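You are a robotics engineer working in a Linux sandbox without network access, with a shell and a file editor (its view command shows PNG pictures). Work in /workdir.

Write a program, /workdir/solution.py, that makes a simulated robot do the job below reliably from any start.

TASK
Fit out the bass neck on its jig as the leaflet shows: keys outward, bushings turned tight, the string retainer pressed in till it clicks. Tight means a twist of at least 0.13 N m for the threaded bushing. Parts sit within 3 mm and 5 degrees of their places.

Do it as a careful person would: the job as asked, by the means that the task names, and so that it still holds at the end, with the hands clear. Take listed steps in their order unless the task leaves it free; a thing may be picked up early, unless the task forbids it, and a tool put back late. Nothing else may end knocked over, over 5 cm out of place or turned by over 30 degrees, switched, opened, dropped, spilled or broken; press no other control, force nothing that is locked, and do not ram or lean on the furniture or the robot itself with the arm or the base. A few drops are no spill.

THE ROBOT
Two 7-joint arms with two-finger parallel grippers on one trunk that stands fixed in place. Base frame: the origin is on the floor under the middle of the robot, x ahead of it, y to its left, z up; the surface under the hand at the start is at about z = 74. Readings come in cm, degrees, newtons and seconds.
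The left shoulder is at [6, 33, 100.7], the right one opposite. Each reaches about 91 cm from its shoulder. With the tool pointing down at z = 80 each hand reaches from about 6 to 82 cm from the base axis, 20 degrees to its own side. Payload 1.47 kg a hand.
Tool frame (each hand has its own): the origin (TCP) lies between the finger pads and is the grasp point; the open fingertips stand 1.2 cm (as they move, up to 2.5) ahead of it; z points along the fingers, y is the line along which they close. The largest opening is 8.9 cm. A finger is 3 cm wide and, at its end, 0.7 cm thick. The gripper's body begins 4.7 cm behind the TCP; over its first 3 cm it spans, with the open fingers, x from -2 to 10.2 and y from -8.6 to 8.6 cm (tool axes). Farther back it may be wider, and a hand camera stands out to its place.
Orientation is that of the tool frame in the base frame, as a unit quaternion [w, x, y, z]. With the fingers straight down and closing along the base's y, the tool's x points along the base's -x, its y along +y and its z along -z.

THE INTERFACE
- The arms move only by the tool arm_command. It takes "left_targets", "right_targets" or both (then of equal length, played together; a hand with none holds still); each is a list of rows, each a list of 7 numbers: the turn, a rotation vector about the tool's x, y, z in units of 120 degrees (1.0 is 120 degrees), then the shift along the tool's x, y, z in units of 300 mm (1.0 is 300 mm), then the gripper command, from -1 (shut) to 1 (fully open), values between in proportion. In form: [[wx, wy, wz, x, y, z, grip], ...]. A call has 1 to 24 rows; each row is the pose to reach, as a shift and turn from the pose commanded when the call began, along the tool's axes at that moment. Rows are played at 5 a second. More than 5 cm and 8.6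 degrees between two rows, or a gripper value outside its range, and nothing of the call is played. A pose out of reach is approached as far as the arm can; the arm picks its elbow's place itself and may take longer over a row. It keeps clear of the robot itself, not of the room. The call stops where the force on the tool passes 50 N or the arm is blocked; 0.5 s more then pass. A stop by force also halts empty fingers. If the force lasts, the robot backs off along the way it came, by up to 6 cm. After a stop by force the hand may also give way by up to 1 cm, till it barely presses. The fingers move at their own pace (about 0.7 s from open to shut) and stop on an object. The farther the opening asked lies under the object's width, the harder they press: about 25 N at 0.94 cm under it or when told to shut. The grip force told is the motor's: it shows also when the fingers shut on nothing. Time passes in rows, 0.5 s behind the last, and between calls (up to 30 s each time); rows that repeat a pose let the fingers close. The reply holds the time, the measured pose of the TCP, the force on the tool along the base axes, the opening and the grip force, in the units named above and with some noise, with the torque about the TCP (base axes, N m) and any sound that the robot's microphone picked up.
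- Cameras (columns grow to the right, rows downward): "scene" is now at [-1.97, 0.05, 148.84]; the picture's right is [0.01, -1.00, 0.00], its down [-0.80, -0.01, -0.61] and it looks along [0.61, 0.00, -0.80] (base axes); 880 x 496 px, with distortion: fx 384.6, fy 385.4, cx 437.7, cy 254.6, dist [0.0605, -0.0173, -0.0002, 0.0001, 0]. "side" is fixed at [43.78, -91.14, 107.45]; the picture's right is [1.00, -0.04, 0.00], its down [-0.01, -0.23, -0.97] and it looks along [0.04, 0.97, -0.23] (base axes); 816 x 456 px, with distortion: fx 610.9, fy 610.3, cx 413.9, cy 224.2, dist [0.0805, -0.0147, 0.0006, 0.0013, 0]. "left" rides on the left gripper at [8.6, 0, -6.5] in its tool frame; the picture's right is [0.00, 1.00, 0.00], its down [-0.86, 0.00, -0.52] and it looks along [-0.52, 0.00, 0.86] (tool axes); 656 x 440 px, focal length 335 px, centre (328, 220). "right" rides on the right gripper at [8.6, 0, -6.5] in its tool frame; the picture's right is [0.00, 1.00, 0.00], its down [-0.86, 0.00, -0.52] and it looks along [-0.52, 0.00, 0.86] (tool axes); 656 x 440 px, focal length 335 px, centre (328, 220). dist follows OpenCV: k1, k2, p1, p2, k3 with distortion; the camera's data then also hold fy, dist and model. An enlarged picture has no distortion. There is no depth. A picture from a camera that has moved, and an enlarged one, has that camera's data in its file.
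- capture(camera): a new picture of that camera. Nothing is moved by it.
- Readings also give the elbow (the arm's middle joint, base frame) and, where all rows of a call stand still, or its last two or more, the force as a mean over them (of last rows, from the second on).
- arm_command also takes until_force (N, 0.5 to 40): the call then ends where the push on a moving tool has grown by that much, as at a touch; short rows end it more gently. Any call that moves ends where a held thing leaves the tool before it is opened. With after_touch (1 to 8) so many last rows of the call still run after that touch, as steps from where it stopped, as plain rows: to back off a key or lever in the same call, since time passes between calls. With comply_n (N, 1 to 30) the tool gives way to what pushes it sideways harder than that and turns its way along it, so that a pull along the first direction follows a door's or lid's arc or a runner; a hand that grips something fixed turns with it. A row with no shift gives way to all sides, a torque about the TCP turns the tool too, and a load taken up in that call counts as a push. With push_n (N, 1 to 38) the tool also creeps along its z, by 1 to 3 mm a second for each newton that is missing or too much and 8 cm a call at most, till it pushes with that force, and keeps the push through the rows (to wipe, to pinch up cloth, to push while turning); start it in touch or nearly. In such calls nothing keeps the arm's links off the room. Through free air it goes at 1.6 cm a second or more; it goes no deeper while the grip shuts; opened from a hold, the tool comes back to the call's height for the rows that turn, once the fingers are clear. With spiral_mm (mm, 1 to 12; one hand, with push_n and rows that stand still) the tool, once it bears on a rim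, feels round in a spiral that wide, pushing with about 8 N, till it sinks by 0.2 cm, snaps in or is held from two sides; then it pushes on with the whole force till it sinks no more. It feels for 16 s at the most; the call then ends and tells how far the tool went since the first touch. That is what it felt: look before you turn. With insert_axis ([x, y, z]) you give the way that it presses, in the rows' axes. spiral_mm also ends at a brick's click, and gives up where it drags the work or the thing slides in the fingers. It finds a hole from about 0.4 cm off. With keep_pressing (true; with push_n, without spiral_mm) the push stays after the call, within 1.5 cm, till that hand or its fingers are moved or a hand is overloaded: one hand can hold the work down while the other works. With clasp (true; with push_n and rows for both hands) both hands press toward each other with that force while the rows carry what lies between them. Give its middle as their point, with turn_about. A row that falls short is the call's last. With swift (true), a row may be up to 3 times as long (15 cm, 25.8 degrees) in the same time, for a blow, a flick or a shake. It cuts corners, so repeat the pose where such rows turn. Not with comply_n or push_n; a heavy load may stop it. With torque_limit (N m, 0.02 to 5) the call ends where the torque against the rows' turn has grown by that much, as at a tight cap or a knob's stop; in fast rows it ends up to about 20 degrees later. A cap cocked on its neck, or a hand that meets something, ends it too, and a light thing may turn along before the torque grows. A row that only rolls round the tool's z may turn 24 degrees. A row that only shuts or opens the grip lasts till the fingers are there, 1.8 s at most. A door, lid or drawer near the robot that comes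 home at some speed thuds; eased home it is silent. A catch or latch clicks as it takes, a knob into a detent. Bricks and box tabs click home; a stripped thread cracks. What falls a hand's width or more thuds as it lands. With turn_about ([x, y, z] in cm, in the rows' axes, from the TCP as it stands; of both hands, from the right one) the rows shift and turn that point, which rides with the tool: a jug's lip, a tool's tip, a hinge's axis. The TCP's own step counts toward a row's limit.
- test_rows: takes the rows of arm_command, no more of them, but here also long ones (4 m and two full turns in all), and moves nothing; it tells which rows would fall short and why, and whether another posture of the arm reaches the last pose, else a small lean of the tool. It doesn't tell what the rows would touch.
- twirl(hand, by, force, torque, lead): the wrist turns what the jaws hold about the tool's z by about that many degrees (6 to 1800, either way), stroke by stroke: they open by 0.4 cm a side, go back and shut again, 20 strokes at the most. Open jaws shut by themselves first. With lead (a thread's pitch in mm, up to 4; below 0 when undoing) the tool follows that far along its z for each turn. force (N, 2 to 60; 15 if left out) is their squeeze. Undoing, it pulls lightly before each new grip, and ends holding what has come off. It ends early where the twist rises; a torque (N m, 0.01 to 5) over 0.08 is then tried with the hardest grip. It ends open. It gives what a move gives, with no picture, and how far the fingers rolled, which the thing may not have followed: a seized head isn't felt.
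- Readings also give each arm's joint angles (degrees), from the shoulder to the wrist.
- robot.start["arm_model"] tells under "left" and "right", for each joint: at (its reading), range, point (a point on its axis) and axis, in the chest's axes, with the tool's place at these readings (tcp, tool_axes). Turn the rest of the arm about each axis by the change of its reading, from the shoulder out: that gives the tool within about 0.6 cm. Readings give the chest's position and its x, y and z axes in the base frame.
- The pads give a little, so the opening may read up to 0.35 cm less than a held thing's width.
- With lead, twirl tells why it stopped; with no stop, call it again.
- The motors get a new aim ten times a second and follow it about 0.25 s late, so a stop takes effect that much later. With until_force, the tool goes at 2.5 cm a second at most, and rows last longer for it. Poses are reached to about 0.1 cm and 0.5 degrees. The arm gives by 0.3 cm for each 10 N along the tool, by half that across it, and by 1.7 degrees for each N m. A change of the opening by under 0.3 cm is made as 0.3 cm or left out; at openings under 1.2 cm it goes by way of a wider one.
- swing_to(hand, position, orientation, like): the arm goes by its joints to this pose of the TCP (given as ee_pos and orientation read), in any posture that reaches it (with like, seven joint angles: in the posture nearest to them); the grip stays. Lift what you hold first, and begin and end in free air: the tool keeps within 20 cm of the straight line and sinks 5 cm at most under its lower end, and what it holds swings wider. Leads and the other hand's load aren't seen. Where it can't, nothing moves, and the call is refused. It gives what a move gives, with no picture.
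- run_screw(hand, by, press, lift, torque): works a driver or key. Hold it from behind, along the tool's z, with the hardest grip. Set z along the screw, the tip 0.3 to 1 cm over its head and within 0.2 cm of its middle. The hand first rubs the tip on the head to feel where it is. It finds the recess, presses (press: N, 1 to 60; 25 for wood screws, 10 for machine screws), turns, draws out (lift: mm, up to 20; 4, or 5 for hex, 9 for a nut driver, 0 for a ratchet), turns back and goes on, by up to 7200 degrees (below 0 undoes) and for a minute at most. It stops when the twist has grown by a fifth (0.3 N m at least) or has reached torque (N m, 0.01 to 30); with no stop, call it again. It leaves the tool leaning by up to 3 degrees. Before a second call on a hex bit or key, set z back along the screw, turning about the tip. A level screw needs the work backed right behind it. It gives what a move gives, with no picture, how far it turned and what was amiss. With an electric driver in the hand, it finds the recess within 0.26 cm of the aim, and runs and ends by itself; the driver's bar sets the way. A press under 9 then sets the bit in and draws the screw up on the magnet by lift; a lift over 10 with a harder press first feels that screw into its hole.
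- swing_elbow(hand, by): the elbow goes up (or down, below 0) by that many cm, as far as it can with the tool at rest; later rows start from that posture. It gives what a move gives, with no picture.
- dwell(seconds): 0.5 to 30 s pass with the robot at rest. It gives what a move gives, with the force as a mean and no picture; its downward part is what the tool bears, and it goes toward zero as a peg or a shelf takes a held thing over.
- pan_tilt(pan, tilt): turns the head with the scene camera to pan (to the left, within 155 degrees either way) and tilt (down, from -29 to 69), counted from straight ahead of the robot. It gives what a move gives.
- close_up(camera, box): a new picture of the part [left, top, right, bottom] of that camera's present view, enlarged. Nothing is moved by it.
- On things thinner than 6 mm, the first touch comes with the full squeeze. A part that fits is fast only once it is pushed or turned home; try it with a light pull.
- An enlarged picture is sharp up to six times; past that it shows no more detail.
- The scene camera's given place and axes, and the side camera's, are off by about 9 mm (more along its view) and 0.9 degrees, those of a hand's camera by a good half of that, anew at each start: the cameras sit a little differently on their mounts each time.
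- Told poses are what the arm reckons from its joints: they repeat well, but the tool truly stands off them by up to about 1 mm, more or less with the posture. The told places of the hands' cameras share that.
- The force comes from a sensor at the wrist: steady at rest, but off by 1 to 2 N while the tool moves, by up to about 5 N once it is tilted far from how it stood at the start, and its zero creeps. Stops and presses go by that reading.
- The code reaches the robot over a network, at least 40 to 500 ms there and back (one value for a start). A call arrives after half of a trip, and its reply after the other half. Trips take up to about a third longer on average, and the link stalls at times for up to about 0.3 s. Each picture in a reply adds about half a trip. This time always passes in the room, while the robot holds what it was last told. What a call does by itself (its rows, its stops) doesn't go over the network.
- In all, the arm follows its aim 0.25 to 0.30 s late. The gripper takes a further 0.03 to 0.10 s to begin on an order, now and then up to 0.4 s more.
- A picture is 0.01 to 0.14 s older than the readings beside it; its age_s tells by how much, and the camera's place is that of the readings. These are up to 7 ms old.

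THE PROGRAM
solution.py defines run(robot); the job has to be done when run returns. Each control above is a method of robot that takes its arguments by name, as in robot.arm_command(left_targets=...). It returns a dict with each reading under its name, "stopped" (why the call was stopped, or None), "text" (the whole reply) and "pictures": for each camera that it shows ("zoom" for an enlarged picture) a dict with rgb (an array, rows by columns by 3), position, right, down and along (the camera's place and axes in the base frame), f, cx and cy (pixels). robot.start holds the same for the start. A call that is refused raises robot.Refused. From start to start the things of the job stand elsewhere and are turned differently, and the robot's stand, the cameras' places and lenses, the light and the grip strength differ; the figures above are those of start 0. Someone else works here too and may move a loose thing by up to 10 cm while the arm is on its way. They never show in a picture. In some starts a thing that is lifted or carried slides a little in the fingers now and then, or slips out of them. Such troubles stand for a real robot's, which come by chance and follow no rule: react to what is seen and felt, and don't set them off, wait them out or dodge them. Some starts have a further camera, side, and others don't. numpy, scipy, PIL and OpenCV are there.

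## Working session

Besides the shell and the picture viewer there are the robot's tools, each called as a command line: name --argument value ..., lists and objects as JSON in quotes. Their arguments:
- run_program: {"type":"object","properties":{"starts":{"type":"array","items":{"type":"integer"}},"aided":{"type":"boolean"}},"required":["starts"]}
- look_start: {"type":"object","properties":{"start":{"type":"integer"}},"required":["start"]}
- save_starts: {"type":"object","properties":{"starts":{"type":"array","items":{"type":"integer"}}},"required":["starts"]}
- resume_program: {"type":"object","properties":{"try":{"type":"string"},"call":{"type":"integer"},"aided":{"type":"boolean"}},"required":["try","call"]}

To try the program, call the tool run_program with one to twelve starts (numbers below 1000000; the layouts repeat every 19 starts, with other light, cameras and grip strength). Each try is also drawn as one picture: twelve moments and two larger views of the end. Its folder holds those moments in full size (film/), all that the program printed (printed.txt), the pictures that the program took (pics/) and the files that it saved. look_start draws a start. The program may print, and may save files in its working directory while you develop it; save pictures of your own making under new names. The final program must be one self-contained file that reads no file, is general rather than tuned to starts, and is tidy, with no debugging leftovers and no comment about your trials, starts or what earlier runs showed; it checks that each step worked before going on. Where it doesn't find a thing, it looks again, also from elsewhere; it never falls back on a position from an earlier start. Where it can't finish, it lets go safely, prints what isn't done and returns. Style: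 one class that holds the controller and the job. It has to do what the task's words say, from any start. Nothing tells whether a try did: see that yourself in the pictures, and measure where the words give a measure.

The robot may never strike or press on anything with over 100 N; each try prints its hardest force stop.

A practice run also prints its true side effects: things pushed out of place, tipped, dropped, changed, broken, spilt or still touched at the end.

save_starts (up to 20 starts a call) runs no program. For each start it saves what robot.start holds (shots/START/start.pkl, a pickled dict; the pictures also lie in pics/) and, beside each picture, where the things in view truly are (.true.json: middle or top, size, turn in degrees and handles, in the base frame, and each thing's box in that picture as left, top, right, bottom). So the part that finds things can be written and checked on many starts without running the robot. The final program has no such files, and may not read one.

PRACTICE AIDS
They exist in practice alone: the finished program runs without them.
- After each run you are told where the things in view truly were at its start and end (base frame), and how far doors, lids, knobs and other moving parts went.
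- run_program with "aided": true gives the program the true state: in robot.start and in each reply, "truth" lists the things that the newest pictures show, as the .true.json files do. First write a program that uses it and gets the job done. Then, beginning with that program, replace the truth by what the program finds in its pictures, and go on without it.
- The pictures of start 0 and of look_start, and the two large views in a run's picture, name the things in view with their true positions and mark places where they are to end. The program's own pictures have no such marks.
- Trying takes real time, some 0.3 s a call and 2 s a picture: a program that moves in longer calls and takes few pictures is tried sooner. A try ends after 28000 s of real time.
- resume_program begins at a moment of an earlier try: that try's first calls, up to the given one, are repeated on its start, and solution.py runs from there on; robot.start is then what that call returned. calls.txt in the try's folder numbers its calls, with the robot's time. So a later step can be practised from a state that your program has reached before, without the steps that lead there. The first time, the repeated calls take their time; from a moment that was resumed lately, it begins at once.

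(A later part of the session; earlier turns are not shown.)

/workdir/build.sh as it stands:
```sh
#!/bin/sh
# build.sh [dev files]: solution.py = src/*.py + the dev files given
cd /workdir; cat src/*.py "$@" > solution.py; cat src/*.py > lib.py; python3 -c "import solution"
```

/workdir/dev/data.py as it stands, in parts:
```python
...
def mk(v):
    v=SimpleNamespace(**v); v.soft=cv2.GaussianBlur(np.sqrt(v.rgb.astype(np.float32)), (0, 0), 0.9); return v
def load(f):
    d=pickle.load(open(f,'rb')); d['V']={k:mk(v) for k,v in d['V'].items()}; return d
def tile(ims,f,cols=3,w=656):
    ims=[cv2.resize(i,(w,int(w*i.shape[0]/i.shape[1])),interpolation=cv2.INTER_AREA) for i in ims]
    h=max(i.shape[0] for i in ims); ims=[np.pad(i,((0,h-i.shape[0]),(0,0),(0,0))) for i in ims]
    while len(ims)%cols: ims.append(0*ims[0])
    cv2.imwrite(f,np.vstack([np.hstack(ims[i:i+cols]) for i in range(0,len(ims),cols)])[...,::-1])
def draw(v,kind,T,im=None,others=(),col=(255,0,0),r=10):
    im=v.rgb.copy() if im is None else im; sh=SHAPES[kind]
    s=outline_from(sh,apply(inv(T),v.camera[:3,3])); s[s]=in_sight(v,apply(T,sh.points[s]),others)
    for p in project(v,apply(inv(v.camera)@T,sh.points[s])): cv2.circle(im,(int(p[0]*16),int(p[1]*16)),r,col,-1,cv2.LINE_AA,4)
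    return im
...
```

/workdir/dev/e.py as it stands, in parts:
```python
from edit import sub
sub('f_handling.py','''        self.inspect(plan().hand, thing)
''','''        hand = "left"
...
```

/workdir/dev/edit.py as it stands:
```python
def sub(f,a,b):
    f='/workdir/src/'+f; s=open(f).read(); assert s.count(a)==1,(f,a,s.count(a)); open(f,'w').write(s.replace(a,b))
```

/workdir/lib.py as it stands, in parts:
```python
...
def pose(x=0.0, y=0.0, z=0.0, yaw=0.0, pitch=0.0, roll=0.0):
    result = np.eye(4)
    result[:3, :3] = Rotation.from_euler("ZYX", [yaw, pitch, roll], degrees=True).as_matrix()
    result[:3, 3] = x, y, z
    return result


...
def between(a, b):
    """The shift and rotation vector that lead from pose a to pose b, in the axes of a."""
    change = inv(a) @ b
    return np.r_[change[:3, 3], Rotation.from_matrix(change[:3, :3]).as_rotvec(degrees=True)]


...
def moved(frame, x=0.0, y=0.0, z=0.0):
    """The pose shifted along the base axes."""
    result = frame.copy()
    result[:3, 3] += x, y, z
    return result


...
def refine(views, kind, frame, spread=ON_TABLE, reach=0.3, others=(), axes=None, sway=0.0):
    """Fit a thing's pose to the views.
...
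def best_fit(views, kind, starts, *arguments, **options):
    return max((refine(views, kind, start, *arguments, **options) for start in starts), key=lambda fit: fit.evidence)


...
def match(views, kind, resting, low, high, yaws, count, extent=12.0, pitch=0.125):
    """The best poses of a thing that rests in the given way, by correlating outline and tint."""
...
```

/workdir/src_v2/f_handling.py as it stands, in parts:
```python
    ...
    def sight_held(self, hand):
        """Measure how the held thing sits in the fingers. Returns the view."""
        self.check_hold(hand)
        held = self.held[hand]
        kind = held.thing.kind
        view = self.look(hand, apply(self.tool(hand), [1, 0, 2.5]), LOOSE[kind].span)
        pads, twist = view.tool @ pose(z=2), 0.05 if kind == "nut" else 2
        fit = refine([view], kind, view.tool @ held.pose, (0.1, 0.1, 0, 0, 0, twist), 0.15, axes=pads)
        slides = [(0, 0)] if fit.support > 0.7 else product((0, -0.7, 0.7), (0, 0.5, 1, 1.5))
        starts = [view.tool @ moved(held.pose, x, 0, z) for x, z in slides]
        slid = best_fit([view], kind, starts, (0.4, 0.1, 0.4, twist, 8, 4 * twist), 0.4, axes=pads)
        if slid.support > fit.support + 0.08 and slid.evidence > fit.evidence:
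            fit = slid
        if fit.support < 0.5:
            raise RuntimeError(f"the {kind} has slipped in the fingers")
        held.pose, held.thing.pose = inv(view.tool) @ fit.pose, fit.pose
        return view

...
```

```bash
cd /workdir; ./lg 30:22 "== fit_retainer" | grep -v "fit_loosely\|things\|fit spot" | cut -c1-170 | head -75
```

```text
== fit_retainer () call 354
 plan retainer give right w 0.4 o 1.4 lean 0 roll 0 to [ 43.24 -24.5 74.4 ] tilt 180 0.2s
 best inspect retainer [358, 360] sup 0.72 ev 11 [ 43.41 -24.71 74.8 ] yaw 2.9 tilt 90 d [ -0.22 -0.16 -0.4 -13.58 -89.25 -13.58]
 plan retainer move left w 0.4 o 1.6 lean 0 roll 0 to [46.24 1.03 74.8 ] tilt 90 0.4s
 fit take retainer [364] sup 0.96 ev 10 [ 43.38 -24.63 74.8 ] yaw 3.7 tilt 90 d [ 0 0.09 -0.03 -0.82 0 0. ]
#365 1406s move<take l n=3 {'uf': 5} [ 41.03 -24.81 76.74] yaw 3.8 tilt 0.4 w 1.60 F [0.7, 0.2, -0.4] 
#366 1408s grip<take l n=2 [ 41.04 -24.85 76.74] yaw 3.9 tilt 0.4 w 0.40 F [0.6, 0.3, -0.1] 
#367 1410s move<take l n=3 [ 41.04 -24.83 77.96] yaw 3.8 tilt 0.3 w 0.40 F [0.5, 0.5, -0.4] 
#368 1413s move<carry l n=14 [43.94 1.04 78.59] yaw 0.1 tilt 0.2 w 0.40 F [0.3, 0.6, -0.3] 
#369 1415s move<lower l n=2 [43.92 1.03 78.27] yaw 0.1 tilt 0.2 w 0.40 F [0.3, 0.4, 0.0] 
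#370 1417s move<lower l n=9 {'uf': 4} [43.88 1.01 76.73] yaw 0.1 tilt 0.2 w 0.40 F [0.3, 0.4, 0.1] r8 TOUCH
 -> lower -0.034
#371 1419s grip<release l n=2 [43.89 1. 76.73] yaw 0.1 tilt 0.2 w 1.41 F [0.4, 0.2, -0.1] 
 plan retainer give right w 0.4 o 1.6 lean 0 roll 0 to [46.24 1.03 74.8 ] tilt 90 0.0s
 best inspect retainer [375, 377] sup 0.84 ev 17 [46.24 1.15 74.8 ] yaw -0.0 tilt 90 d [ 0 0.12 0 0.04 0 0 ]
 plan retainer give right w 0.4 o 1.6 lean 0 roll 0 to [46.24 1.15 74.8 ] tilt 90 0.0s
 fit take retainer [380] sup 0.98 ev 9 [46.31 1.08 74.8 ] yaw 0.4 tilt 90 d [ 0 -0.07 0.07 -0.46 0 0. ]
#381 1441s move<take r n=3 {'uf': 5} [43.89 1.12 76.76] yaw -0.0 tilt 0.3 w 1.63 F [-0.3, 1.1, -0.5] 
#382 1443s grip<take r n=2 [43.89 1.13 76.78] yaw 0.2 tilt 0.3 w 0.40 F [-0.5, 1.2, -0.6] 
#383 1444s move<take r n=3 [43.99 1.07 77.99] yaw 0.2 tilt 0.3 w 0.40 F [-0.3, 1.0, -0.9] 
#384 1446s move<carry r n=7 [48.91 -0.01 84.98] yaw 0.2 tilt 0.3 w 0.40 F [-0.1, 1.1, -1.2] 
#385 1452s move<carry r n=24 [50.12 -1.5 83.86] yaw -134.9 tilt 22.6 w 0.40 F [-0.1, 1.3, -0.6] 
#386 1458s move<carry r n=24 [51.24 -3.02 82.71] yaw 90.2 tilt 45.0 w 0.40 F [-0.2, 1.1, -1.3] 
#387 1460s grip<hand_over l n=2 [ 32.02 44.99 102.02] yaw 119.9 tilt 0.3 w 3.39 F [0.6, 0.5, -0.3] 
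#388 1464s swing<hand_over<fetch swing l n=0 [54.2 6.61 89.56] yaw -89.7 tilt 45.2 w 3.39 F [0.1, 0.8, 0.2] 
#390 1466s move<hand_over l n=3 [51.11 3.53 86.42] yaw -89.9 tilt 44.6 w 3.39 F [0.1, 1.1, 0.3] 
 best hand_over retainer [389, 391] sup 0.92 ev 11 [51.22 -0.1 82.99] yaw 90.4 tilt 43 d [-0.09 0.04 -0.09 0.55 -1.67 0.72]
#392 1469s move<hand_over l n=2 {'uf': 4} [51.23 1.53 84.71] yaw -89.8 tilt 43.5 w 3.39 F [-0.1, 1.0, 0.2] 
#393 1470s grip<hand_over l n=2 [51.22 1.53 84.73] yaw -89.9 tilt 43.0 w 1.60 F [0.1, 0.8, 0.3] 
#394 1472s grip<release r n=2 [51.27 -3.01 82.72] yaw 90.3 tilt 45.0 w 2.40 F [-0.3, 1.2, -1.0] 
#395 1474s move<hand_over r n=3 [51.29 -7.31 86.93] yaw 89.9 tilt 45.0 w 2.40 F [-0.6, 1.2, -1.0] 
 fit sight_held retainer [397] sup 0.82 ev 4 [51.22 -0.1 83.04] yaw 90.0 tilt 43 d [-0.04 0.03 0 0. 0 0.16]
 best sight_held retainer [397] sup 0.90 ev 4 [51.22 0.11 83.06] yaw 89.2 tilt 44 d [ 0.1 0.03 -0.16 -0.71 -0.93 1.98]
#398 1484s move<carry l n=23 [61.25 6.1 82.74] yaw -179.9 tilt 0.2 w 1.60 F [0.5, 0.6, -0.3] 
 fit sight_held retainer [399] sup 0.96 ev 5 [61.2 6.06 80.39] yaw -0.1 tilt 0 d [-0.01 0 0. 0 0. -0.02]
 best sight_held retainer [399] sup 0.98 ev 5 [61.31 6.07 80.51] yaw -2.4 tilt 1 d [ 0.11 0 -0.12 -0.56 -0.6 2.31]
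 fit insert neck [399] sup 0.75 ev 8 [61.27 10.93 76.6 ] yaw -90.3 tilt 0 d [ 0.07 0.01 0 0. 0 -0.17]
#400 1486s move<lower l n=2 [61.26 6.1 82.24] yaw -179.9 tilt 0.2 w 1.60 F [0.4, 0.4, -0.1] 
#401 1488s move<lower l n=8 {'uf': 10} [61.28 6.12 81.58] yaw -179.9 tilt 0.2 w 1.60 F [0.5, 0.6, 0.0] r7 TOUCH
 -> lower 0.52
#402 1490s move<insert l n=3 [61.29 6.12 82.72] yaw -179.9 tilt 0.2 w 1.60 F [0.5, 0.6, -0.2] 
 fit sight_held retainer [403] sup 0.58 ev 1 [61.16 6.09 80.37] yaw -0.1 tilt 0 d [-0.08 0 0 0 0 0 ]
 best sight_held retainer [403] sup 0.87 ev 5 [59.93 6.03 79.51] yaw 3.3 tilt 16 d [-1.31 0.05 0.86 0.68 16.09 -3.34]
 SLID [-1.31 0.05 0.86] [ 0.68 16.09 -3.34]
 fit insert neck [403] sup 0.73 ev 7 [61.21 10.98 76.6 ] yaw -90.3 tilt 0 d [ 0.02 -0.05 0 0. 0 -0.11]
#404 1492s move<lower l n=4 [63.41 6.1 82.65] yaw 176.8 tilt 16.2 w 1.60 F [0.5, 0.9, -0.2] 
#405 1495s move<lower l n=8 {'uf': 10} [63.39 6.06 81.61] yaw 176.8 tilt 16.1 w 1.60 F [-2.3, 2.0, 7.5] 
 -> lower 0.193
#406 1497s grip<release l n=2 [63.34 5.9 81.71] yaw 176.7 tilt 16.1 w 2.21 F [-0.9, -1.4, 1.3] 
#407 1499s move<press l n=2 [63.41 6.04 83.41] yaw 176.7 tilt 16.1 w 2.24 F [0.6, 0.7, -0.3] 
#408 1500s grip<press l n=2 [63.41 6.04 83.4 ] yaw 176.2 tilt 16.1 w 0.00 F [0.4, 0.7, -0.4] 
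#409 1502s move<press l n=5 [61.15 6.12 82.6 ] yaw 179.8 tilt 0.4 w 0.00 F [0.5, 0.6, -0.3] 
#410 1508s press l n=24 {'uf': 30} [61.15 6.04 80.44] yaw 179.8 tilt 0.4 w 0.00 F [0.6, 0.7, -0.1] 
#411 1510s move<press l n=3 [61.15 6.07 84.57] yaw 179.8 tilt 0.4 w 0.00 F [0.7, 0.6, -0.2] 
 -> press -1.12
#412 1511s move<press l n=2 [61.15 6.07 84.54] yaw 179.8 tilt 0.4 w 0.00 F [0.7, 0.5, -0.2] 
#413 1512s grip<press l n=2 [61.15 6.07 84.55] yaw 179.8 tilt 0.4 w 0.00 F [0.7, 0.5, -0.2] 
#414 1514s move<press l n=3 [61.18 6.08 82.61] yaw -179.8 tilt 0.5 w 0.00 F [0.5, 0.6, -0.1] 
#415 1520s press l n=24 {'uf': 36} [61.2 6.07 80.38] yaw -179.8 tilt 0.5 w 0.00 F [0.2, 0.8, 2.2] 
#416 1521s move<press l n=3 [61.23 6.04 84.55] yaw -179.9 tilt 0.3 w 0.00 F [0.5, 0.5, 0.0] 
 -> press -1.18
#417 1523s move<press l n=2 [61.22 6.04 84.52] yaw -179.9 tilt 0.3 w 0.00 F [0.4, 0.4, 0.0] 
#418 1524s grip<press l n=2 [61.22 6.04 84.52] yaw -179.9 tilt 0.3 w 0.00 F [0.4, 0.5, 0.0] 
#419 1526s move<press l n=3 [61.18 6.08 82.56] yaw -179.9 tilt 0.2 w 0.00 F [0.5, 0.6, -0.1] 
#420 1531s press l n=24 {'uf': 40} [61.2 6.04 80.38] yaw -179.9 tilt 0.2 w 0.00 F [-1.0, 1.4, 3.4] 
#421 1533s move<press l n=3 [61.22 6.09 84.36] yaw 179.7 tilt 0.2 w 0.00 F [0.5, 0.5, 0.0] 
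 -> press -1.18
retainer: the retainer did not click
== fit_retainer () call 422
== survey () call 422
 best inspect retainer [436, 438] sup 0.84 ev 16 [79.69 -5.48 74.8 ] yaw 53.3 tilt 90 d [ 0 0.15 -0.4 -43.6 -82.13 -43.6 ]
 plan retainer move right w 1.6 o 2.6 lean 30 roll 0 to [46.24 1.03 74.8 ] tilt 90 0.9s
 fit take retainer [442] sup 0.92 ev 10 [79.91 -5.41 74.8 ] yaw 53.8 tilt 90 d [ 0 -0.13 0.19 -0.48 0 0 ]
#443 1610s move<take r n=3 {'uf': 5} [79.73 -5.63 77.12] yaw 53.8 tilt 29.8 w 2.69 F [-0.2, 0.8, -1.0] 
#444 1611s grip<take r n=2 [79.72 -5.64 77.11] yaw 53.7 tilt 29.7 w 1.57 F [-0.2, 0.9, -0.9] 
```

```bash
cd /workdir/dev; ls ../runs/030_start22/f39[79]* ../runs/030_start22/f403*; python3 - <<'E'
from data import *
R='../runs/030_start22/'
ims=[]
for n in (399,403):
    v=mk(pickle.load(open(R+'v%03d.pkl'%n,'rb'))); ims.append(v.rgb)
    fs=sorted(glob.glob(R+'f%03d_retainer*'%n)); im=v.rgb.copy()
    for f,c in zip(fs,((255,0,0),(0,255,0))):
        d=pickle.load(open(f,'rb')); draw(v,'retainer',d['T'],im,col=c,r=20)
    ims.append(im)
tile(ims,'/tmp/a.png',2)
E
```

```text
../runs/030_start22/f397_retainer_0.pkl
../runs/030_start22/f397_retainer_1.pkl
../runs/030_start22/f399_neck_2.pkl
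../runs/030_start22/f399_retainer_0.pkl
../runs/030_start22/f399_retainer_1.pkl
../runs/030_start22/f403_neck_2.pkl
../runs/030_start22/f403_retainer_0.pkl
../runs/030_start22/f403_retainer_1.pkl
```

View /tmp/a.png

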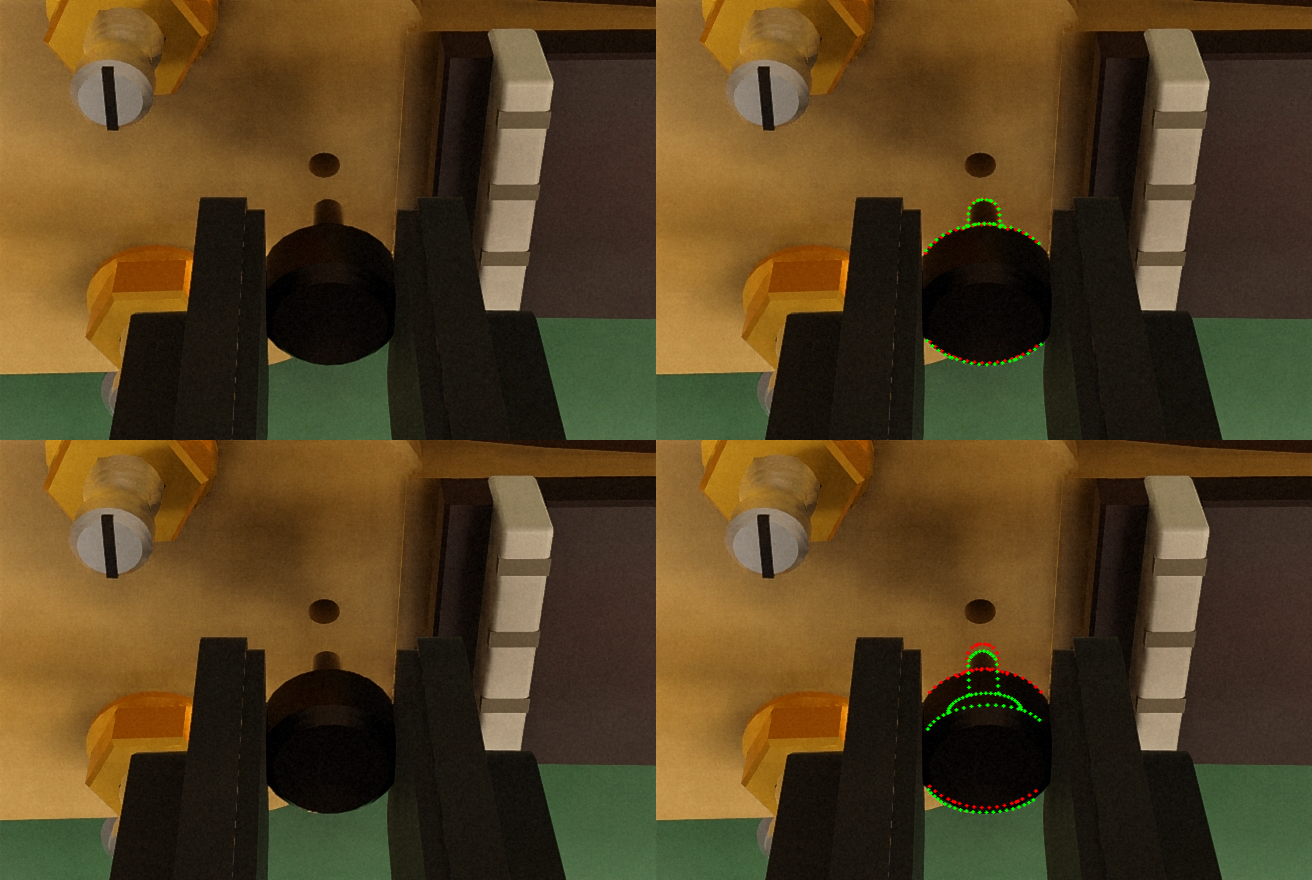

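```bash
cd /workdir/dev; python3 - <<'E'
import glob,re,collections
H=collections.defaultdict(list)
for f in sorted(glob.glob('../runs/0[123]*/log.txt')):
    if int(f.split('/')[2][:3])<16: continue
    L=open(f).read().split('\n'); st=None; seq=[]
    for i,l in enumerate(L):
        if l.startswith('== '):
            if l.split()[1]!='survey':
                if seq: H[st].append(seq)
                st=l.split()[1]; seq=[]
        m=re.match(r'   -> lower (.*)',l)
        if m and any('insert' in x or 'sight_held' in x for x in L[i-5:i]): seq.append(round(float(m.group(1)),2))
    if seq: H[st].append(seq)
for k,v in H.items():
    import numpy as np
    last=np.array([s[-1] for s in v]); print(k,len(v),'last',np.percentile(last,[0,10,50,90,100]).round(2),'multi',[s for s in v if len(s)>1])
print([s for s in H['fit_retainer']])
E
cat > t_sight.py <<'E'
from data import *
from multiprocessing import Pool
def one(f):
    d=pickle.load(open(f,'rb'))
    if d['who']!='sight_held' or d['reach']!=0.15: return
    kind=d['kind']; view=mk(pickle.load(open(os.path.dirname(f)+'/v%03d.pkl'%d['views'][0],'rb')))
    held=inv(view.tool)@d['frame']
    pads, twist = view.tool @ pose(z=2), 0.05 if kind == "nut" else 2
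    fit = refine([view], kind, view.tool @ held, (0.1, 0.1, 0, 0, 0, twist), 0.15, axes=pads)
    if fit.support>0.7: return
    out=[f[8:-4],'%.2f/%.0f'%(fit.support,fit.evidence)]
    for slides in ([(0,0)],product((0, -0.7, 0.7), (0, 0.5, 1, 1.5))):
        starts = [view.tool @ moved(held, x, 0, z) for x, z in slides]
        s = best_fit([view], kind, starts, (0.4, 0.1, 0.4, twist, 8, 4 * twist), 0.4, axes=pads)
        a=inv(view.tool)@s.pose
        out.append('| %.2f/%.0f %s %s'%(s.support,s.evidence,a[:3,3]-held[:3,3],(held[:3,:3]@between(held,a)[3:]).round(0)))
    return ' '.join(out)
if __name__=='__main__':
    fs=[f for f in sorted(glob.glob('../runs/0[123]*/f*_0.pkl')) if int(f.split('/')[2][:3])>=16]
    for o in Pool(2).map(one,fs,20):
        if o: print(o)
E
time python3 t_sight.py
```

```text
fit_head 213 last [-0.38 -0.06  0.    0.05  0.29] multi [[0.42, 0.03], [0.35, -0.01], [0.33, 0.41, 0.05], [0.35, 0.38, 0.39, 0.4, 0.33, -0.01], [0.31, -0.05], [0.4, 0.37, 0.01], [0.54, 0.0], [0.37, 0.36, -0.02], [0.42, 0.35, 0.05], [0.42, 0.42, 0.04], [0.4, 0.04], [0.43, 0.41, 0.37, 0.41, 0.43, 0.39, -0.0], [0.38, 0.42, 0.47, 0.5, 0.39, 0.43, 0.44, 0.05], [0.41, 0.41, 0.03], [0.47, 0.47, 0.44, 0.49, 0.49, 0.45, 0.39, 0.42, 0.44, 0.48, 0.5, 0.49, 0.5, 0.06], [0.39, 0.02], [0.48, 0.05], [0.4, 0.4, 0.44, 0.38, 0.49, 0.42, 0.41, 0.03], [0.38, -0.01], [0.31, -0.03], [0.4, 0.47, 0.44, 0.48, 0.47, 0.42, 0.43, 0.38, 0.49, 0.49, 0.47, 0.46, 0.47, 0.39, 0.06], [0.34, 0.38, 0.31, 0.31, -0.02], [0.39, 0.4, 0.01], [0.31, -0.01], [0.44, 0.04], [0.37, 0.32, 0.33, 0.33, 0.45, 0.4, -0.01], [0.31, -0.09], [0.39, 0.05], [0.33, -0.08], [0.34, -0.01], [0.48, 0.44, 0.48, 0.49, 0.49, 0.44, 0.49, 0.39, 0.48, 0.48, 0.5, 0.47, 0.47, 0.5, 0.11], [0.39, 0.03], [0.34, -0.0], [0.43, 0.04], [0.33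, 0.38, 0.33, 0.35, 0.37, 0.43, 0.31, 0.39, 0.38, 0.43, 0.42, 0.4, 0.41, -0.03], [0.36, 0.34, 0.33, 0.32, 0.37, 0.38, -0.0], [0.37, -0.01], [0.34, 0.35, 0.33, 0.37, 0.34, 0.38, -0.01], [0.42, 0.06], [0.33, 0.01], [0.32, -0.03]]
fit_neck 40 last [-0.16 -0.06  0.08  0.28  0.34] multi [[0.39, 0.4, 0.38, 0.0], [0.39, 0.21]]
start_bushing 155 last [0.45 0.51 0.57 0.63 1.79] multi [[2.6, 2.58, 0.53], [2.68, 0.63], [2.65, 2.59, 2.65, 2.64, 2.68, 2.65, 0.58], [2.61, 0.56], [2.64, 2.61, 0.56], [2.58, 2.63, 2.61, 2.68, 2.65, 0.54], [2.72, 2.7, 0.58], [2.59, 2.69, 2.71, 2.7, 2.67, 2.67, 2.66, 0.58], [2.62, 0.58], [2.66, 2.65, 2.65, 2.73, 2.66, 2.71, 2.59, 0.59], [2.66, 2.6, 2.53, 2.48, 2.52, 2.61, 2.6, 2.52, 2.6, 2.6, 2.67, 2.66, 2.63, 0.52], [2.55, 2.56, 2.6, 2.57, 2.61, 0.48], [2.6, 2.52, 2.64, 2.65, 2.66, 0.57], [2.62, 2.7, 0.51], [2.6, 2.58, 2.52, 2.52, 2.58, 2.52, 0.49], [2.62, 2.71, 2.57, 2.7, 2.59, 2.69, 2.57, 2.62, 2.71, 2.71, 2.71, 2.6, 2.69, 0.48], [2.64, 0.56], [2.57, 2.52, 0.55], [2.62, 2.62, 0.56], [2.64, 2.61, 0.54], [2.72, 0.6], [2.62, 0.61], [2.64, 2.59, 0.59], [2.59, 0.51], [2.5, 0.56], [2.66, 0.58], [2.64, 0.59], [2.65, 2.6, 0.58], [2.62, 2.56, 2.6, 2.57, 2.59, 2.67, 2.62, 2.6, 2.62, 2.65, 2.76, 2.75, 2.64, 2.65, 0.56], [2.63, 2.6, 0.56], [2.65, 2.59, 0.57], [2.59, 0.56], [2.61, 2.55, 0.52], [2.71, 2.57, 0.55], [2.6, 2.65, 2.63, 0.56], [2.57, 2.59, 2.55, 2.61, 2.66, 2.62, 0.58], [2.58, 2.61, 0.56], [2.62, 2.63, 2.72, 2.74, 2.68, 2.66, 2.63, 0.57], [2.61, 2.59, 2.56, 2.56, 2.64, 2.48, 0.52], [2.57, 0.58], [2.62, 2.55, 2.62, 2.68, 2.65, 2.66, 2.56, 0.49], [2.73, 0.57], [2.68, 2.66, 0.6], [2.59, 0.58], [2.46, 2.54, 0.57], [2.55, 2.54, 0.5], [2.57, 0.51], [2.82, 2.85, 2.84, 2.77, 2.68, 0.59], [1.94, 1.97, 1.95, 1.97, 1.95, 1.94, 1.93, 1.93, 1.91, 2.56, 1.9, 2.58, 1.9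, 1.83, 1.78, 1.79], [2.64, 2.77, 0.65], [2.61, 0.56], [2.63, 0.53], [2.54, 0.47]]
fit_nut 30 last [-0.05 -0.03  0.02  0.12  0.7 ] multi [[0.58, 0.57, 0.06], [0.52, 0.72, 0.71, 0.13], [0.68, 0.67, 0.68, 0.69, 0.68, 0.68, 0.7, 0.69, 0.7, 0.71, 0.68, 0.69, 0.7, 0.68, 0.66, 0.7], [0.63, 0.63, 0.12]]
fit_retainer 30 last [0.05 0.1  0.17 0.27 0.3 ] multi [[0.68, 0.12], [0.7, 0.05], [0.52, 0.19], [0.68, 0.67, 0.27]]
[[0.11], [0.24], [0.2], [0.26], [0.08], [0.07], [0.12], [0.17], [0.24], [0.17], [0.14], [0.16], [0.23], [0.21], [0.1], [0.1], [0.21], [0.21], [0.68, 0.12], [0.13], [0.27], [0.3], [0.26], [0.7, 0.05], [0.1], [0.13], [0.52, 0.19], [0.28], [0.15], [0.68, 0.67, 0.27]]multiprocessing.pool.RemoteTraceback: 
"""
Traceback (most recent call last):
  File "/workdir/dev/t_sight.py", line 5, in one
    if d['who']!='sight_held' or d['reach']!=0.15: return
       ~^^^^^^^
KeyError: 'who'
"""

The above exception was the direct cause of the following exception:

Traceback (most recent call last):
  File "/workdir/dev/t_sight.py", line 20, in <module>
    for o in Pool(2).map(one,fs,20):
             ~~~~~~~~~~~^^^^^^^^^^^
KeyError: 'who'

real	0m29.415s
user	0m31.487s
sys	0m3.616s
```

```bash
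cd /workdir/dev; sed -i "s/d\['who'\]!=/d.get('who')!=/" t_sight.py; python3 t_sight.py | cut -c1-200; cat > t_tries.py <<'E'
import glob,re,sys
for f in sorted(glob.glob('../runs/0*/log.txt')):
    if int(f.split('/')[2][:3])<int(sys.argv[1]): continue
    L=open(f).read().split('\n'); st=None; seq=[]; out=[]
    for i,l in enumerate(L+['== end']):
        if l.startswith('== ') and l.split()[1]!='survey':
            if seq: out.append(st.split('_')[1][0]+str(len(seq)))
            st=l.split()[1]; seq=[]
        m=re.match(r'   -> lower (.*)',l)
        if m and any('insert' in x or 'sight_held' in x for x in L[i-5:i]): seq.append(round(float(m.group(1)),2))
    if out: print(f.split('/')[2],' '.join(out))
E
python3 t_tries.py 24
```

```text
017_start11/f142_neck_0 0.56/13 | 0.70/47 [-0.14  0.07 -0.43] [1. 2. 0.] | 0.70/47 [-0.14  0.07 -0.43] [1. 2. 0.]
017_start12/f191_bushing_0 0.61/3 | 0.98/13 [-0.12 -0.01 -0.06] [ 0. -6.  0.] | 0.98/13 [-0.13 -0.01 -0.06] [ 0. -6.  0.]
017_start12/f317_bushing_0 0.70/5 | 0.98/13 [-0.09 -0.01 -0.04] [ 0. -4. -0.] | 0.98/13 [-0.1  -0.01 -0.03] [ 0. -4. -0.]
017_start13/f097_head_0 0.47/-2 | 0.77/23 [-0.02  0.01  0.24] [ 0. -3.  0.] | 0.78/24 [-0.02  0.01  0.24] [ 0. -3.  0.]
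017_start13/f116_neck_0 0.61/17 | 0.64/21 [ 0.01  0.07 -0.06] [-0. -0. -0.] | 0.99/73 [-0.19  0.06 -0.1 ] [ 0. -0. -0.]
017_start13/f149_bushing_0 0.63/4 | 0.97/13 [-0.09 -0.   -0.06] [-0. -5.  0.] | 0.97/13 [-0.1   0.   -0.06] [-0. -5.  0.]
017_start14/f116_neck_0 0.45/-7 | 1.00/74 [-0.13  0.2  -0.07] [ 1. -0.  0.] | 1.00/74 [-0.13  0.2  -0.07] [ 1. -0.  0.]
017_start15/f198_bushing_0 0.33/-5 | 0.98/13 [-0.02  0.03  0.29] [ 0. -1.  0.] | 0.98/13 [-0.02  0.03  0.3 ] [ 0. -1.  0.]
017_start16/f163_bushing_0 0.56/2 | 0.95/12 [-0.18 -0.04 -0.07] [ 1. -7. -0.] | 0.95/12 [-0.18 -0.04 -0.07] [ 1. -7. -0.]
017_start16/f167_bushing_0 0.64/4 | 0.95/12 [-0.14 -0.02 -0.08] [ 1. -6.  0.] | 0.95/12 [-0.14 -0.02 -0.08] [ 1. -6.  0.]
017_start16/f219_bushing_0 0.59/3 | 0.95/12 [-0.19 -0.02 -0.  ] [ 1. -6.  1.] | 0.95/12 [-0.19 -0.02 -0.  ] [ 1. -6.  1.]
020_start1/f150_head_0 0.70/14 | 0.90/29 [-0.14  0.01  0.07] [-0. -3.  2.] | 0.90/29 [-0.14  0.01  0.07] [-0. -3.  2.]
020_start17/f116_neck_0 0.68/55 | 0.78/82 [ 0.06 -0.04 -0.06] [-1.  0.  0.] | 0.78/82 [ 0.06 -0.04 -0.06] [-1.  0.  0.]
020_start4/f119_neck_0 0.67/32 | 0.87/69 [-0.18 -0.09  0.18] [ 0. -1.  0.] | 0.87/69 [-0.18 -0.1   0.18] [ 0. -1. -0.]
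020_start6/f101_head_0 0.43/-6 | 0.74/20 [ 0.08 -0.09  0.07] [ 3. -0. -1.] | 0.92/36 [-0.06 -0.01  0.31] [ 0. -4.  0.]
020_start6/f144_neck_0 0.57/10 | 0.99/70 [-0.17  0.02 -0.01] [ 0.  0. -0.] | 0.99/70 [-0.17  0.02 -0.01] [ 0.  0. -0.]
021_start12/f214_bushing_0 0.70/5 | 0.97/12 [-0.17 -0.01  0.03] [ 0. -4.  0.] | 0.97/12 [-0.17 -0.01  0.03] [ 0. -4.  0.]
021_start12/f218_bushing_0 0.67/5 | 0.94/11 [-0.07 -0.01 -0.06] [ 0. -4.  0.] | 0.94/11 [-0.07 -0.01 -0.06] [ 0. -4.  0.]
021_start12/f376_bushing_0 0.33/-5 | 0.97/13 [-0.01 -0.03  0.4 ] [-0.  0. -0.] | 0.97/13 [-0.01 -0.03  0.4 ] [-0.  0. -0.]
021_start17/f116_neck_0 0.63/40 | 0.78/82 [ 0.1   0.13 -0.16] [-0.  0. -0.] | 0.78/82 [ 0.1   0.13 -0.16] [-0.  0. -0.]
021_start7/f225_bushing_0 0.64/4 | 0.97/12 [-0.12 -0.01 -0.01] [ 1. -4.  0.] | 0.97/12 [-0.12 -0.01 -0.01] [ 1. -4.  0.]
021_start7/f319_bushing_0 0.61/3 | 0.97/12 [-0.09 -0.01 -0.05] [ 1. -4. -0.] | 0.97/12 [-0.1  -0.01 -0.04] [ 1. -4. -0.]
021_start7/f323_bushing_0 0.65/4 | 0.95/12 [-0.07 -0.   -0.06] [ 0. -4.  0.] | 0.95/12 [-0.07 -0.   -0.06] [ 0. -4.  0.]
022_start0/f165_head_0 0.54/3 | 0.88/31 [ 0.16 -0.02 -0.26] [ 0. -0.  1.] | 0.88/31 [ 0.16 -0.02 -0.26] [ 0. -0.  1.]
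022_start0/f399_nut_0 0.66/3 | 0.72/4 [-0.12 -0.    0.04] [ 0. -3. -0.] | 0.72/4 [-0.12 -0.    0.04] [ 0. -3. -0.]
022_start0/f405_nut_0 0.69/4 | 0.83/7 [ 0.21 -0.   -0.23] [-0.  3.  0.] | 0.83/7 [ 0.21 -0.   -0.23] [-0.  3.  0.]
022_start14/f122_head_0 0.64/11 | 0.84/27 [-0.09 -0.01  0.22] [0. 0. 0.] | 0.84/27 [-0.09 -0.01  0.22] [0. 0. 0.]
022_start14/f157_neck_0 0.57/9 | 1.00/67 [-0.19 -0.08 -0.01] [-0.  0.  0.] | 1.00/67 [-0.19 -0.08 -0.01] [-0.  0.  0.]
022_start18/f163_neck_0 0.65/21 | 0.70/28 [ 0.04  0.04 -0.1 ] [-1. -0. -0.] | 0.93/63 [-0.16  0.01 -0.1 ] [-0. -0. -0.]
022_start18/f468_nut_0 0.62/2 | 0.92/6 [-0.24 -0.02  0.01] [-0. -0.  0.] | 0.92/6 [-0.24 -0.02  0.01] [-0. -0.  0.]
022_start9/f193_neck_0 0.55/7 | 0.64/21 [ 0.02 -0.01 -0.12] [-0. -0.  0.] | 0.98/70 [-0.18 -0.01 -0.14] [ 0. -0.  0.]
022_start9/f296_neck_0 0.63/19 | 0.67/24 [ 0.05  0.1  -0.02] [ 0.  0. -0.] | 0.99/71 [-0.15  0.08 -0.05] [ 0.  0. -0.]
023_start9/f145_neck_0 0.46/-6 | 0.66/23 [-0.03 -0.   -0.08] [-0.  0.  0.] | 0.99/72 [-0.22 -0.02 -0.11] [-0. -0.  0.]
023_start9/f217_neck_0 0.13/-56 | 0.30/-31 [-0.18  0.17 -1.5 ] [ 0. -6. -0.] | 1.00/88 [-0.13  0.22  1.33] [-0. -0. -1.]
026_start1/f154_head_0 0.66/12 | 0.80/23 [-0.05  0.04  0.14] [-0. -3. -0.] | 0.85/27 [-0.06  0.04  0.15] [ 0. -3. -0.]
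026_start1/f569_nut_0 0.68/4 | 0.66/3 [-0.07  0.07  0.19] [ 0. -2.  0.] | 0.66/3 [-0.07  0.07  0.19] [ 0. -2.  0.]
026_start15/f166_head_0 0.67/13 | 0.78/22 [-0.15 -0.01  0.2 ] [ 0. -3.  0.] | 0.90/31 [-0.18 -0.01  0.24] [ 0. -4.  0.]
026_start15/f401_neck_0 0.57/10 | 0.59/13 [0.01 0.17 0.15] [ 0.  0. -0.] | 0.99/71 [ 0.19  0.16 -0.09] [-0. -0. -0.]
026_start15/f857_retainer_0 0.50/0 | 0.95/3 [-0.01 -0.   -0.02] [ 1. -6. -2.] | 0.97/4 [-0.01 -0.   -0.01] [ 0. -6. -2.]
026_start16/f142_head_0 0.59/7 | 0.81/24 [-0.19  0.01  0.25] [ 0. -5. -0.] | 0.87/29 [-0.23  0.01  0.3 ] [ 0. -6. -0.]
026_start6/f049_head_0 0.18/-25 | 0.19/-23 [-0.15 -0.15 -0.04] [ 3. -2.  1.] | 0.31/-15 [-0.28  0.03  1.41] [-1. -3. -1.]
026_start6/f201_neck_0 0.61/16 | 0.98/67 [-0.16  0.08 -0.11] [ 0.  0. -0.] | 0.98/67 [-0.17  0.1  -0.1 ] [ 0.  0. -0.]
027_start18/f120_neck_0 0.51/1 | 0.99/67 [-0.08  0.01 -0.11] [-0.  0.  0.] | 0.99/67 [-0.08  0.01 -0.11] [-0.  0.  0.]
027_start2/f172_neck_0 0.55/7 | 0.96/60 [ 0.13 -0.05 -0.  ] [-0.  1.  0.] | 0.97/62 [ 0.13 -0.04 -0.  ] [-0.  1.  0.]
030_start19/f326_retainer_0 0.53/0 | 1.00/4 [ 0.   -0.   -0.08] [ 0. -8. -1.] | 1.00/4 [ 0.   -0.   -0.08] [ 0. -8. -1.]
030_start21/f065_head_0 0.49/-1 | 0.86/26 [-0.04 -0.    0.02] [-0. -1.  5.] | 0.86/26 [-0.04 -0.    0.02] [-0. -1.  5.]
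030_start21/f173_neck_0 0.60/15 | 0.98/63 [ 0.06  0.07 -0.02] [ 0.  0. -0.] | 0.98/63 [ 0.06  0.07 -0.02] [ 0.  0. -0.]
030_start22/f403_retainer_0 0.58/1 | 0.95/4 [ 0.07 -0.01 -0.19] [-0. -4.  3.] | 0.87/5 [-1.31  0.05  0.86] [ 1. 16. -3.]
030_start23/f123_neck_0 0.63/25 | 0.86/68 [-0.18 -0.    0.2 ] [ 0. -1.  0.] | 0.86/68 [-0.17 -0.01  0.19] [ 0. -1.  0.]
030_start24/f120_neck_0 0.60/29 | 0.75/66 [ 0.07  0.   -0.12] [-0. -0.  0.] | 0.75/66 [ 0.07  0.   -0.12] [-0. -0.  0.]
025_start10 h1 h2 h1 h1
025_start14 h1 h1 h1 h1
025_start17 h2 h1 h1 h1
025_start2 h1 h1 h1 h2
025_start5 h1 h1 h2 h1
025_start6 h1 h1 h1 h1
026_start1 h1 h1 h15 h2 n1 b1 b2 b1 b1 n16 n1 r1
026_start11 h1 h2 h1 h2 n2 b1 b1 b1 b1
026_start15 h1 h1 h1 h1 h1 h14 n1 b1 b6 b1 b1 n1 r2
026_start16 h1 h1 h7 h1 n1 b1 b16 b1 b1 b1 n3 r1
026_start6 h1 h1 h1 h2 h1 n1 b1 b1
026_start8 h1 h1 h7 h1 n1 b1 b1 b1 b3 n1 r1
027_start18 h1 h1 h1 h1 n1 b1 b1 b1 b2 n1 r1
027_start2 h1 h1 h1 h1 n1 b1 b1 b1 b1 n1 r1
029_start18 b1 b1
030_start19 h1 h1 h1 h1 n1 b1 b1 b1 b1 n1 r2
030_start20 h1 h1 h1 h2 n1 b1 b1 b1 b1 n1 r1
030_start21 h1 h1 h2 h1 n1 b1 b2 b1 b1 n1 r1
030_start22 h1 h1 h1 h2 n1 b2 b1 b1 b1 n1 r2 r1
030_start23 h1 h1 h1 h1 n1 b1 b1 b1 b1 n1 r1
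030_start24 h1 h1 h1 h1 n1 b1 b1 b1 b1 n1 r3
```

```bash
cd /workdir/dev; python3 - <<'E'
from edit import sub
sub('f_handling.py','''        slides = [(0, 0)] if fit.support > 0.7 else product((0, -0.7, 0.7), (0, 0.5, 1, 1.5))
        starts = [view.tool @ moved(held.pose, x, 0, z) for x, z in slides]
        slid = best_fit([view], kind, starts, (0.4, 0.1, 0.4, twist, 8, 4 * twist), 0.4, axes=pads)
        if slid.support > fit.support + 0.08 and slid.evidence > fit.evidence:
            fit = slid
''','''        near, far = [(0, 0)], product((0, -0.7, 0.7), (0, 0.5, 1, 1.5))
        for slides in [near] if fit.support > 0.7 else [near, far]:
            starts = [view.tool @ moved(held.pose, x, 0, z) for x, z in slides]
            slid = best_fit([view], kind, starts, (0.4, 0.1, 0.4, twist, 8, 4 * twist), 0.4, axes=pads)
            if slid.support > fit.support + 0.08 and slid.evidence > fit.evidence:
                fit = slid
''')
E
cd ..; ./build.sh dev/log.py; awk 'length>120' src/*.py
```

```text
(no output)
```

run_program --starts '[25,26]' --aided true

```text
start 25: the program ran to its end; ended at 1231 s after 345 calls; force stops 0; side effects: none; picture: runs/032_start25/film.png
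truly, at the start (base frame, cm): machine head middle [39.8, 15.6, 76.4], turned 24.0 degrees; machine head middle [47.5, 23.6, 76.4], turned -69.0 degrees; machine head middle [44.8, 31.4, 76.4], turned -106.0 degrees; machine head middle [48.6, -7.2, 76.4], turned 128.0 degrees; bass neck middle [74.7, -3.5, 75.0], turned -85.0 degrees; bone nut middle [37.7, -26.1, 74.6], turned -132.0 degrees; threaded bushing middle [43.0, -1.1, 74.8], turned -83.0 degrees; threaded bushing middle [36.1, -38.3, 74.8], turned -58.0 degrees; threaded bushing middle [40.8, -9.1, 74.8], turned 153.0 degrees; threaded bushing middle [48.6, 4.5, 74.8], turned -39.0 degrees; string retainer middle [63.7, -24.4, 74.8], turned -166.0 degrees; bushing board middle [43.3, -27.5, 74.9], turned -90.0 degrees
truly, at the end (base frame, cm): machine head middle [60.9, 13.5, 77.6], turned 89.0 degrees; machine head middle [51.7, 13.6, 77.6], turned -91.0 degrees; machine head middle [51.7, 8.6, 77.6], turned -91.0 degrees; machine head middle [60.9, 8.5, 77.6], turned 89.0 degrees; bass neck middle [56.3, -7.2, 77.6], turned -90.0 degrees; bone nut middle [56.4, 3.8, 78.7], turned -90.0 degrees; threaded bushing middle [58.8, 8.5, 78.0], turned -116.0 degrees; threaded bushing middle [53.8, 8.5, 78.0], turned 5.0 degrees; threaded bushing middle [53.8, 13.5, 78.0], turned -176.0 degrees; threaded bushing middle [58.8, 13.5, 78.0], turned -56.0 degrees; string retainer middle [56.3, 6.1, 78.1], turned 164.0 degrees; burnt valve middle [45.8, 49.0, 79.2], turned -90.0 degrees; valve holder middle [45.8, 49.0, 74.9], turned -90.0 degrees; power lead middle [47.5, -51.2, 74.2]; bushing board middle [43.3, -27.5, 74.9], turned -90.0 degrees; patch lead middle [47.3, -59.7, 74.3]
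real 820s The neck is fitted out.

start 26: the program ran to its end; ended at 1439 s after 423 calls; force stops 0; side effects: none; picture: runs/032_start26/film.png
truly, at the start (base frame, cm): machine head middle [60.2, 20.3, 76.4], turned 16.0 degrees; machine head middle [53.3, 2.7, 76.4], turned -1.0 degrees; machine head middle [61.5, -3.1, 76.4], turned 159.0 degrees; machine head middle [60.8, 7.0, 76.4], turned -75.0 degrees; bass neck middle [86.3, -5.7, 75.0], turned -82.0 degrees; bone nut middle [64.4, -22.6, 74.6], turned 70.0 degrees; threaded bushing middle [62.1, 13.3, 74.8], turned 74.0 degrees; threaded bushing middle [53.0, -26.2, 74.8], turned 142.0 degrees; threaded bushing middle [63.6, -9.6, 74.8], turned 151.0 degrees; threaded bushing middle [59.8, -15.6, 75.6], turned 73.0 degrees; string retainer middle [55.8, -6.5, 74.8], turned -100.0 degrees; bushing board middle [58.5, -22.7, 74.9], turned -90.0 degrees
truly, at the end (base frame, cm): machine head middle [75.9, 18.4, 77.6], turned 89.0 degrees; machine head middle [66.7, 13.6, 77.6], turned -92.0 degrees; machine head middle [75.9, 13.4, 77.6], turned 89.0 degrees; machine head middle [66.7, 18.6, 77.6], turned -91.0 degrees; bass neck middle [71.3, -2.3, 77.6], turned -90.0 degrees; bone nut middle [71.4, 8.8, 78.7], turned 90.0 degrees; threaded bushing middle [73.8, 18.5, 78.0], turned 66.0 degrees; threaded bushing middle [68.8, 13.5, 78.0], turned 125.0 degrees; threaded bushing middle [73.8, 13.5, 78.0], turned -174.0 degrees; threaded bushing middle [68.8, 18.5, 78.0], turned 126.0 degrees; string retainer middle [71.3, 11.1, 78.1], turned -175.0 degrees; burnt valve middle [60.8, 54.0, 79.2], turned -90.0 degrees; valve holder middle [60.8, 54.0, 74.9], turned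 -90.0 degrees; power lead middle [62.5, -46.2, 74.2]; patch lead middle [62.3, -54.8, 74.3]; bushing board middle [58.4, -23.0, 74.9], turned -90.0 degrees
real 977s The neck is fitted out.
```

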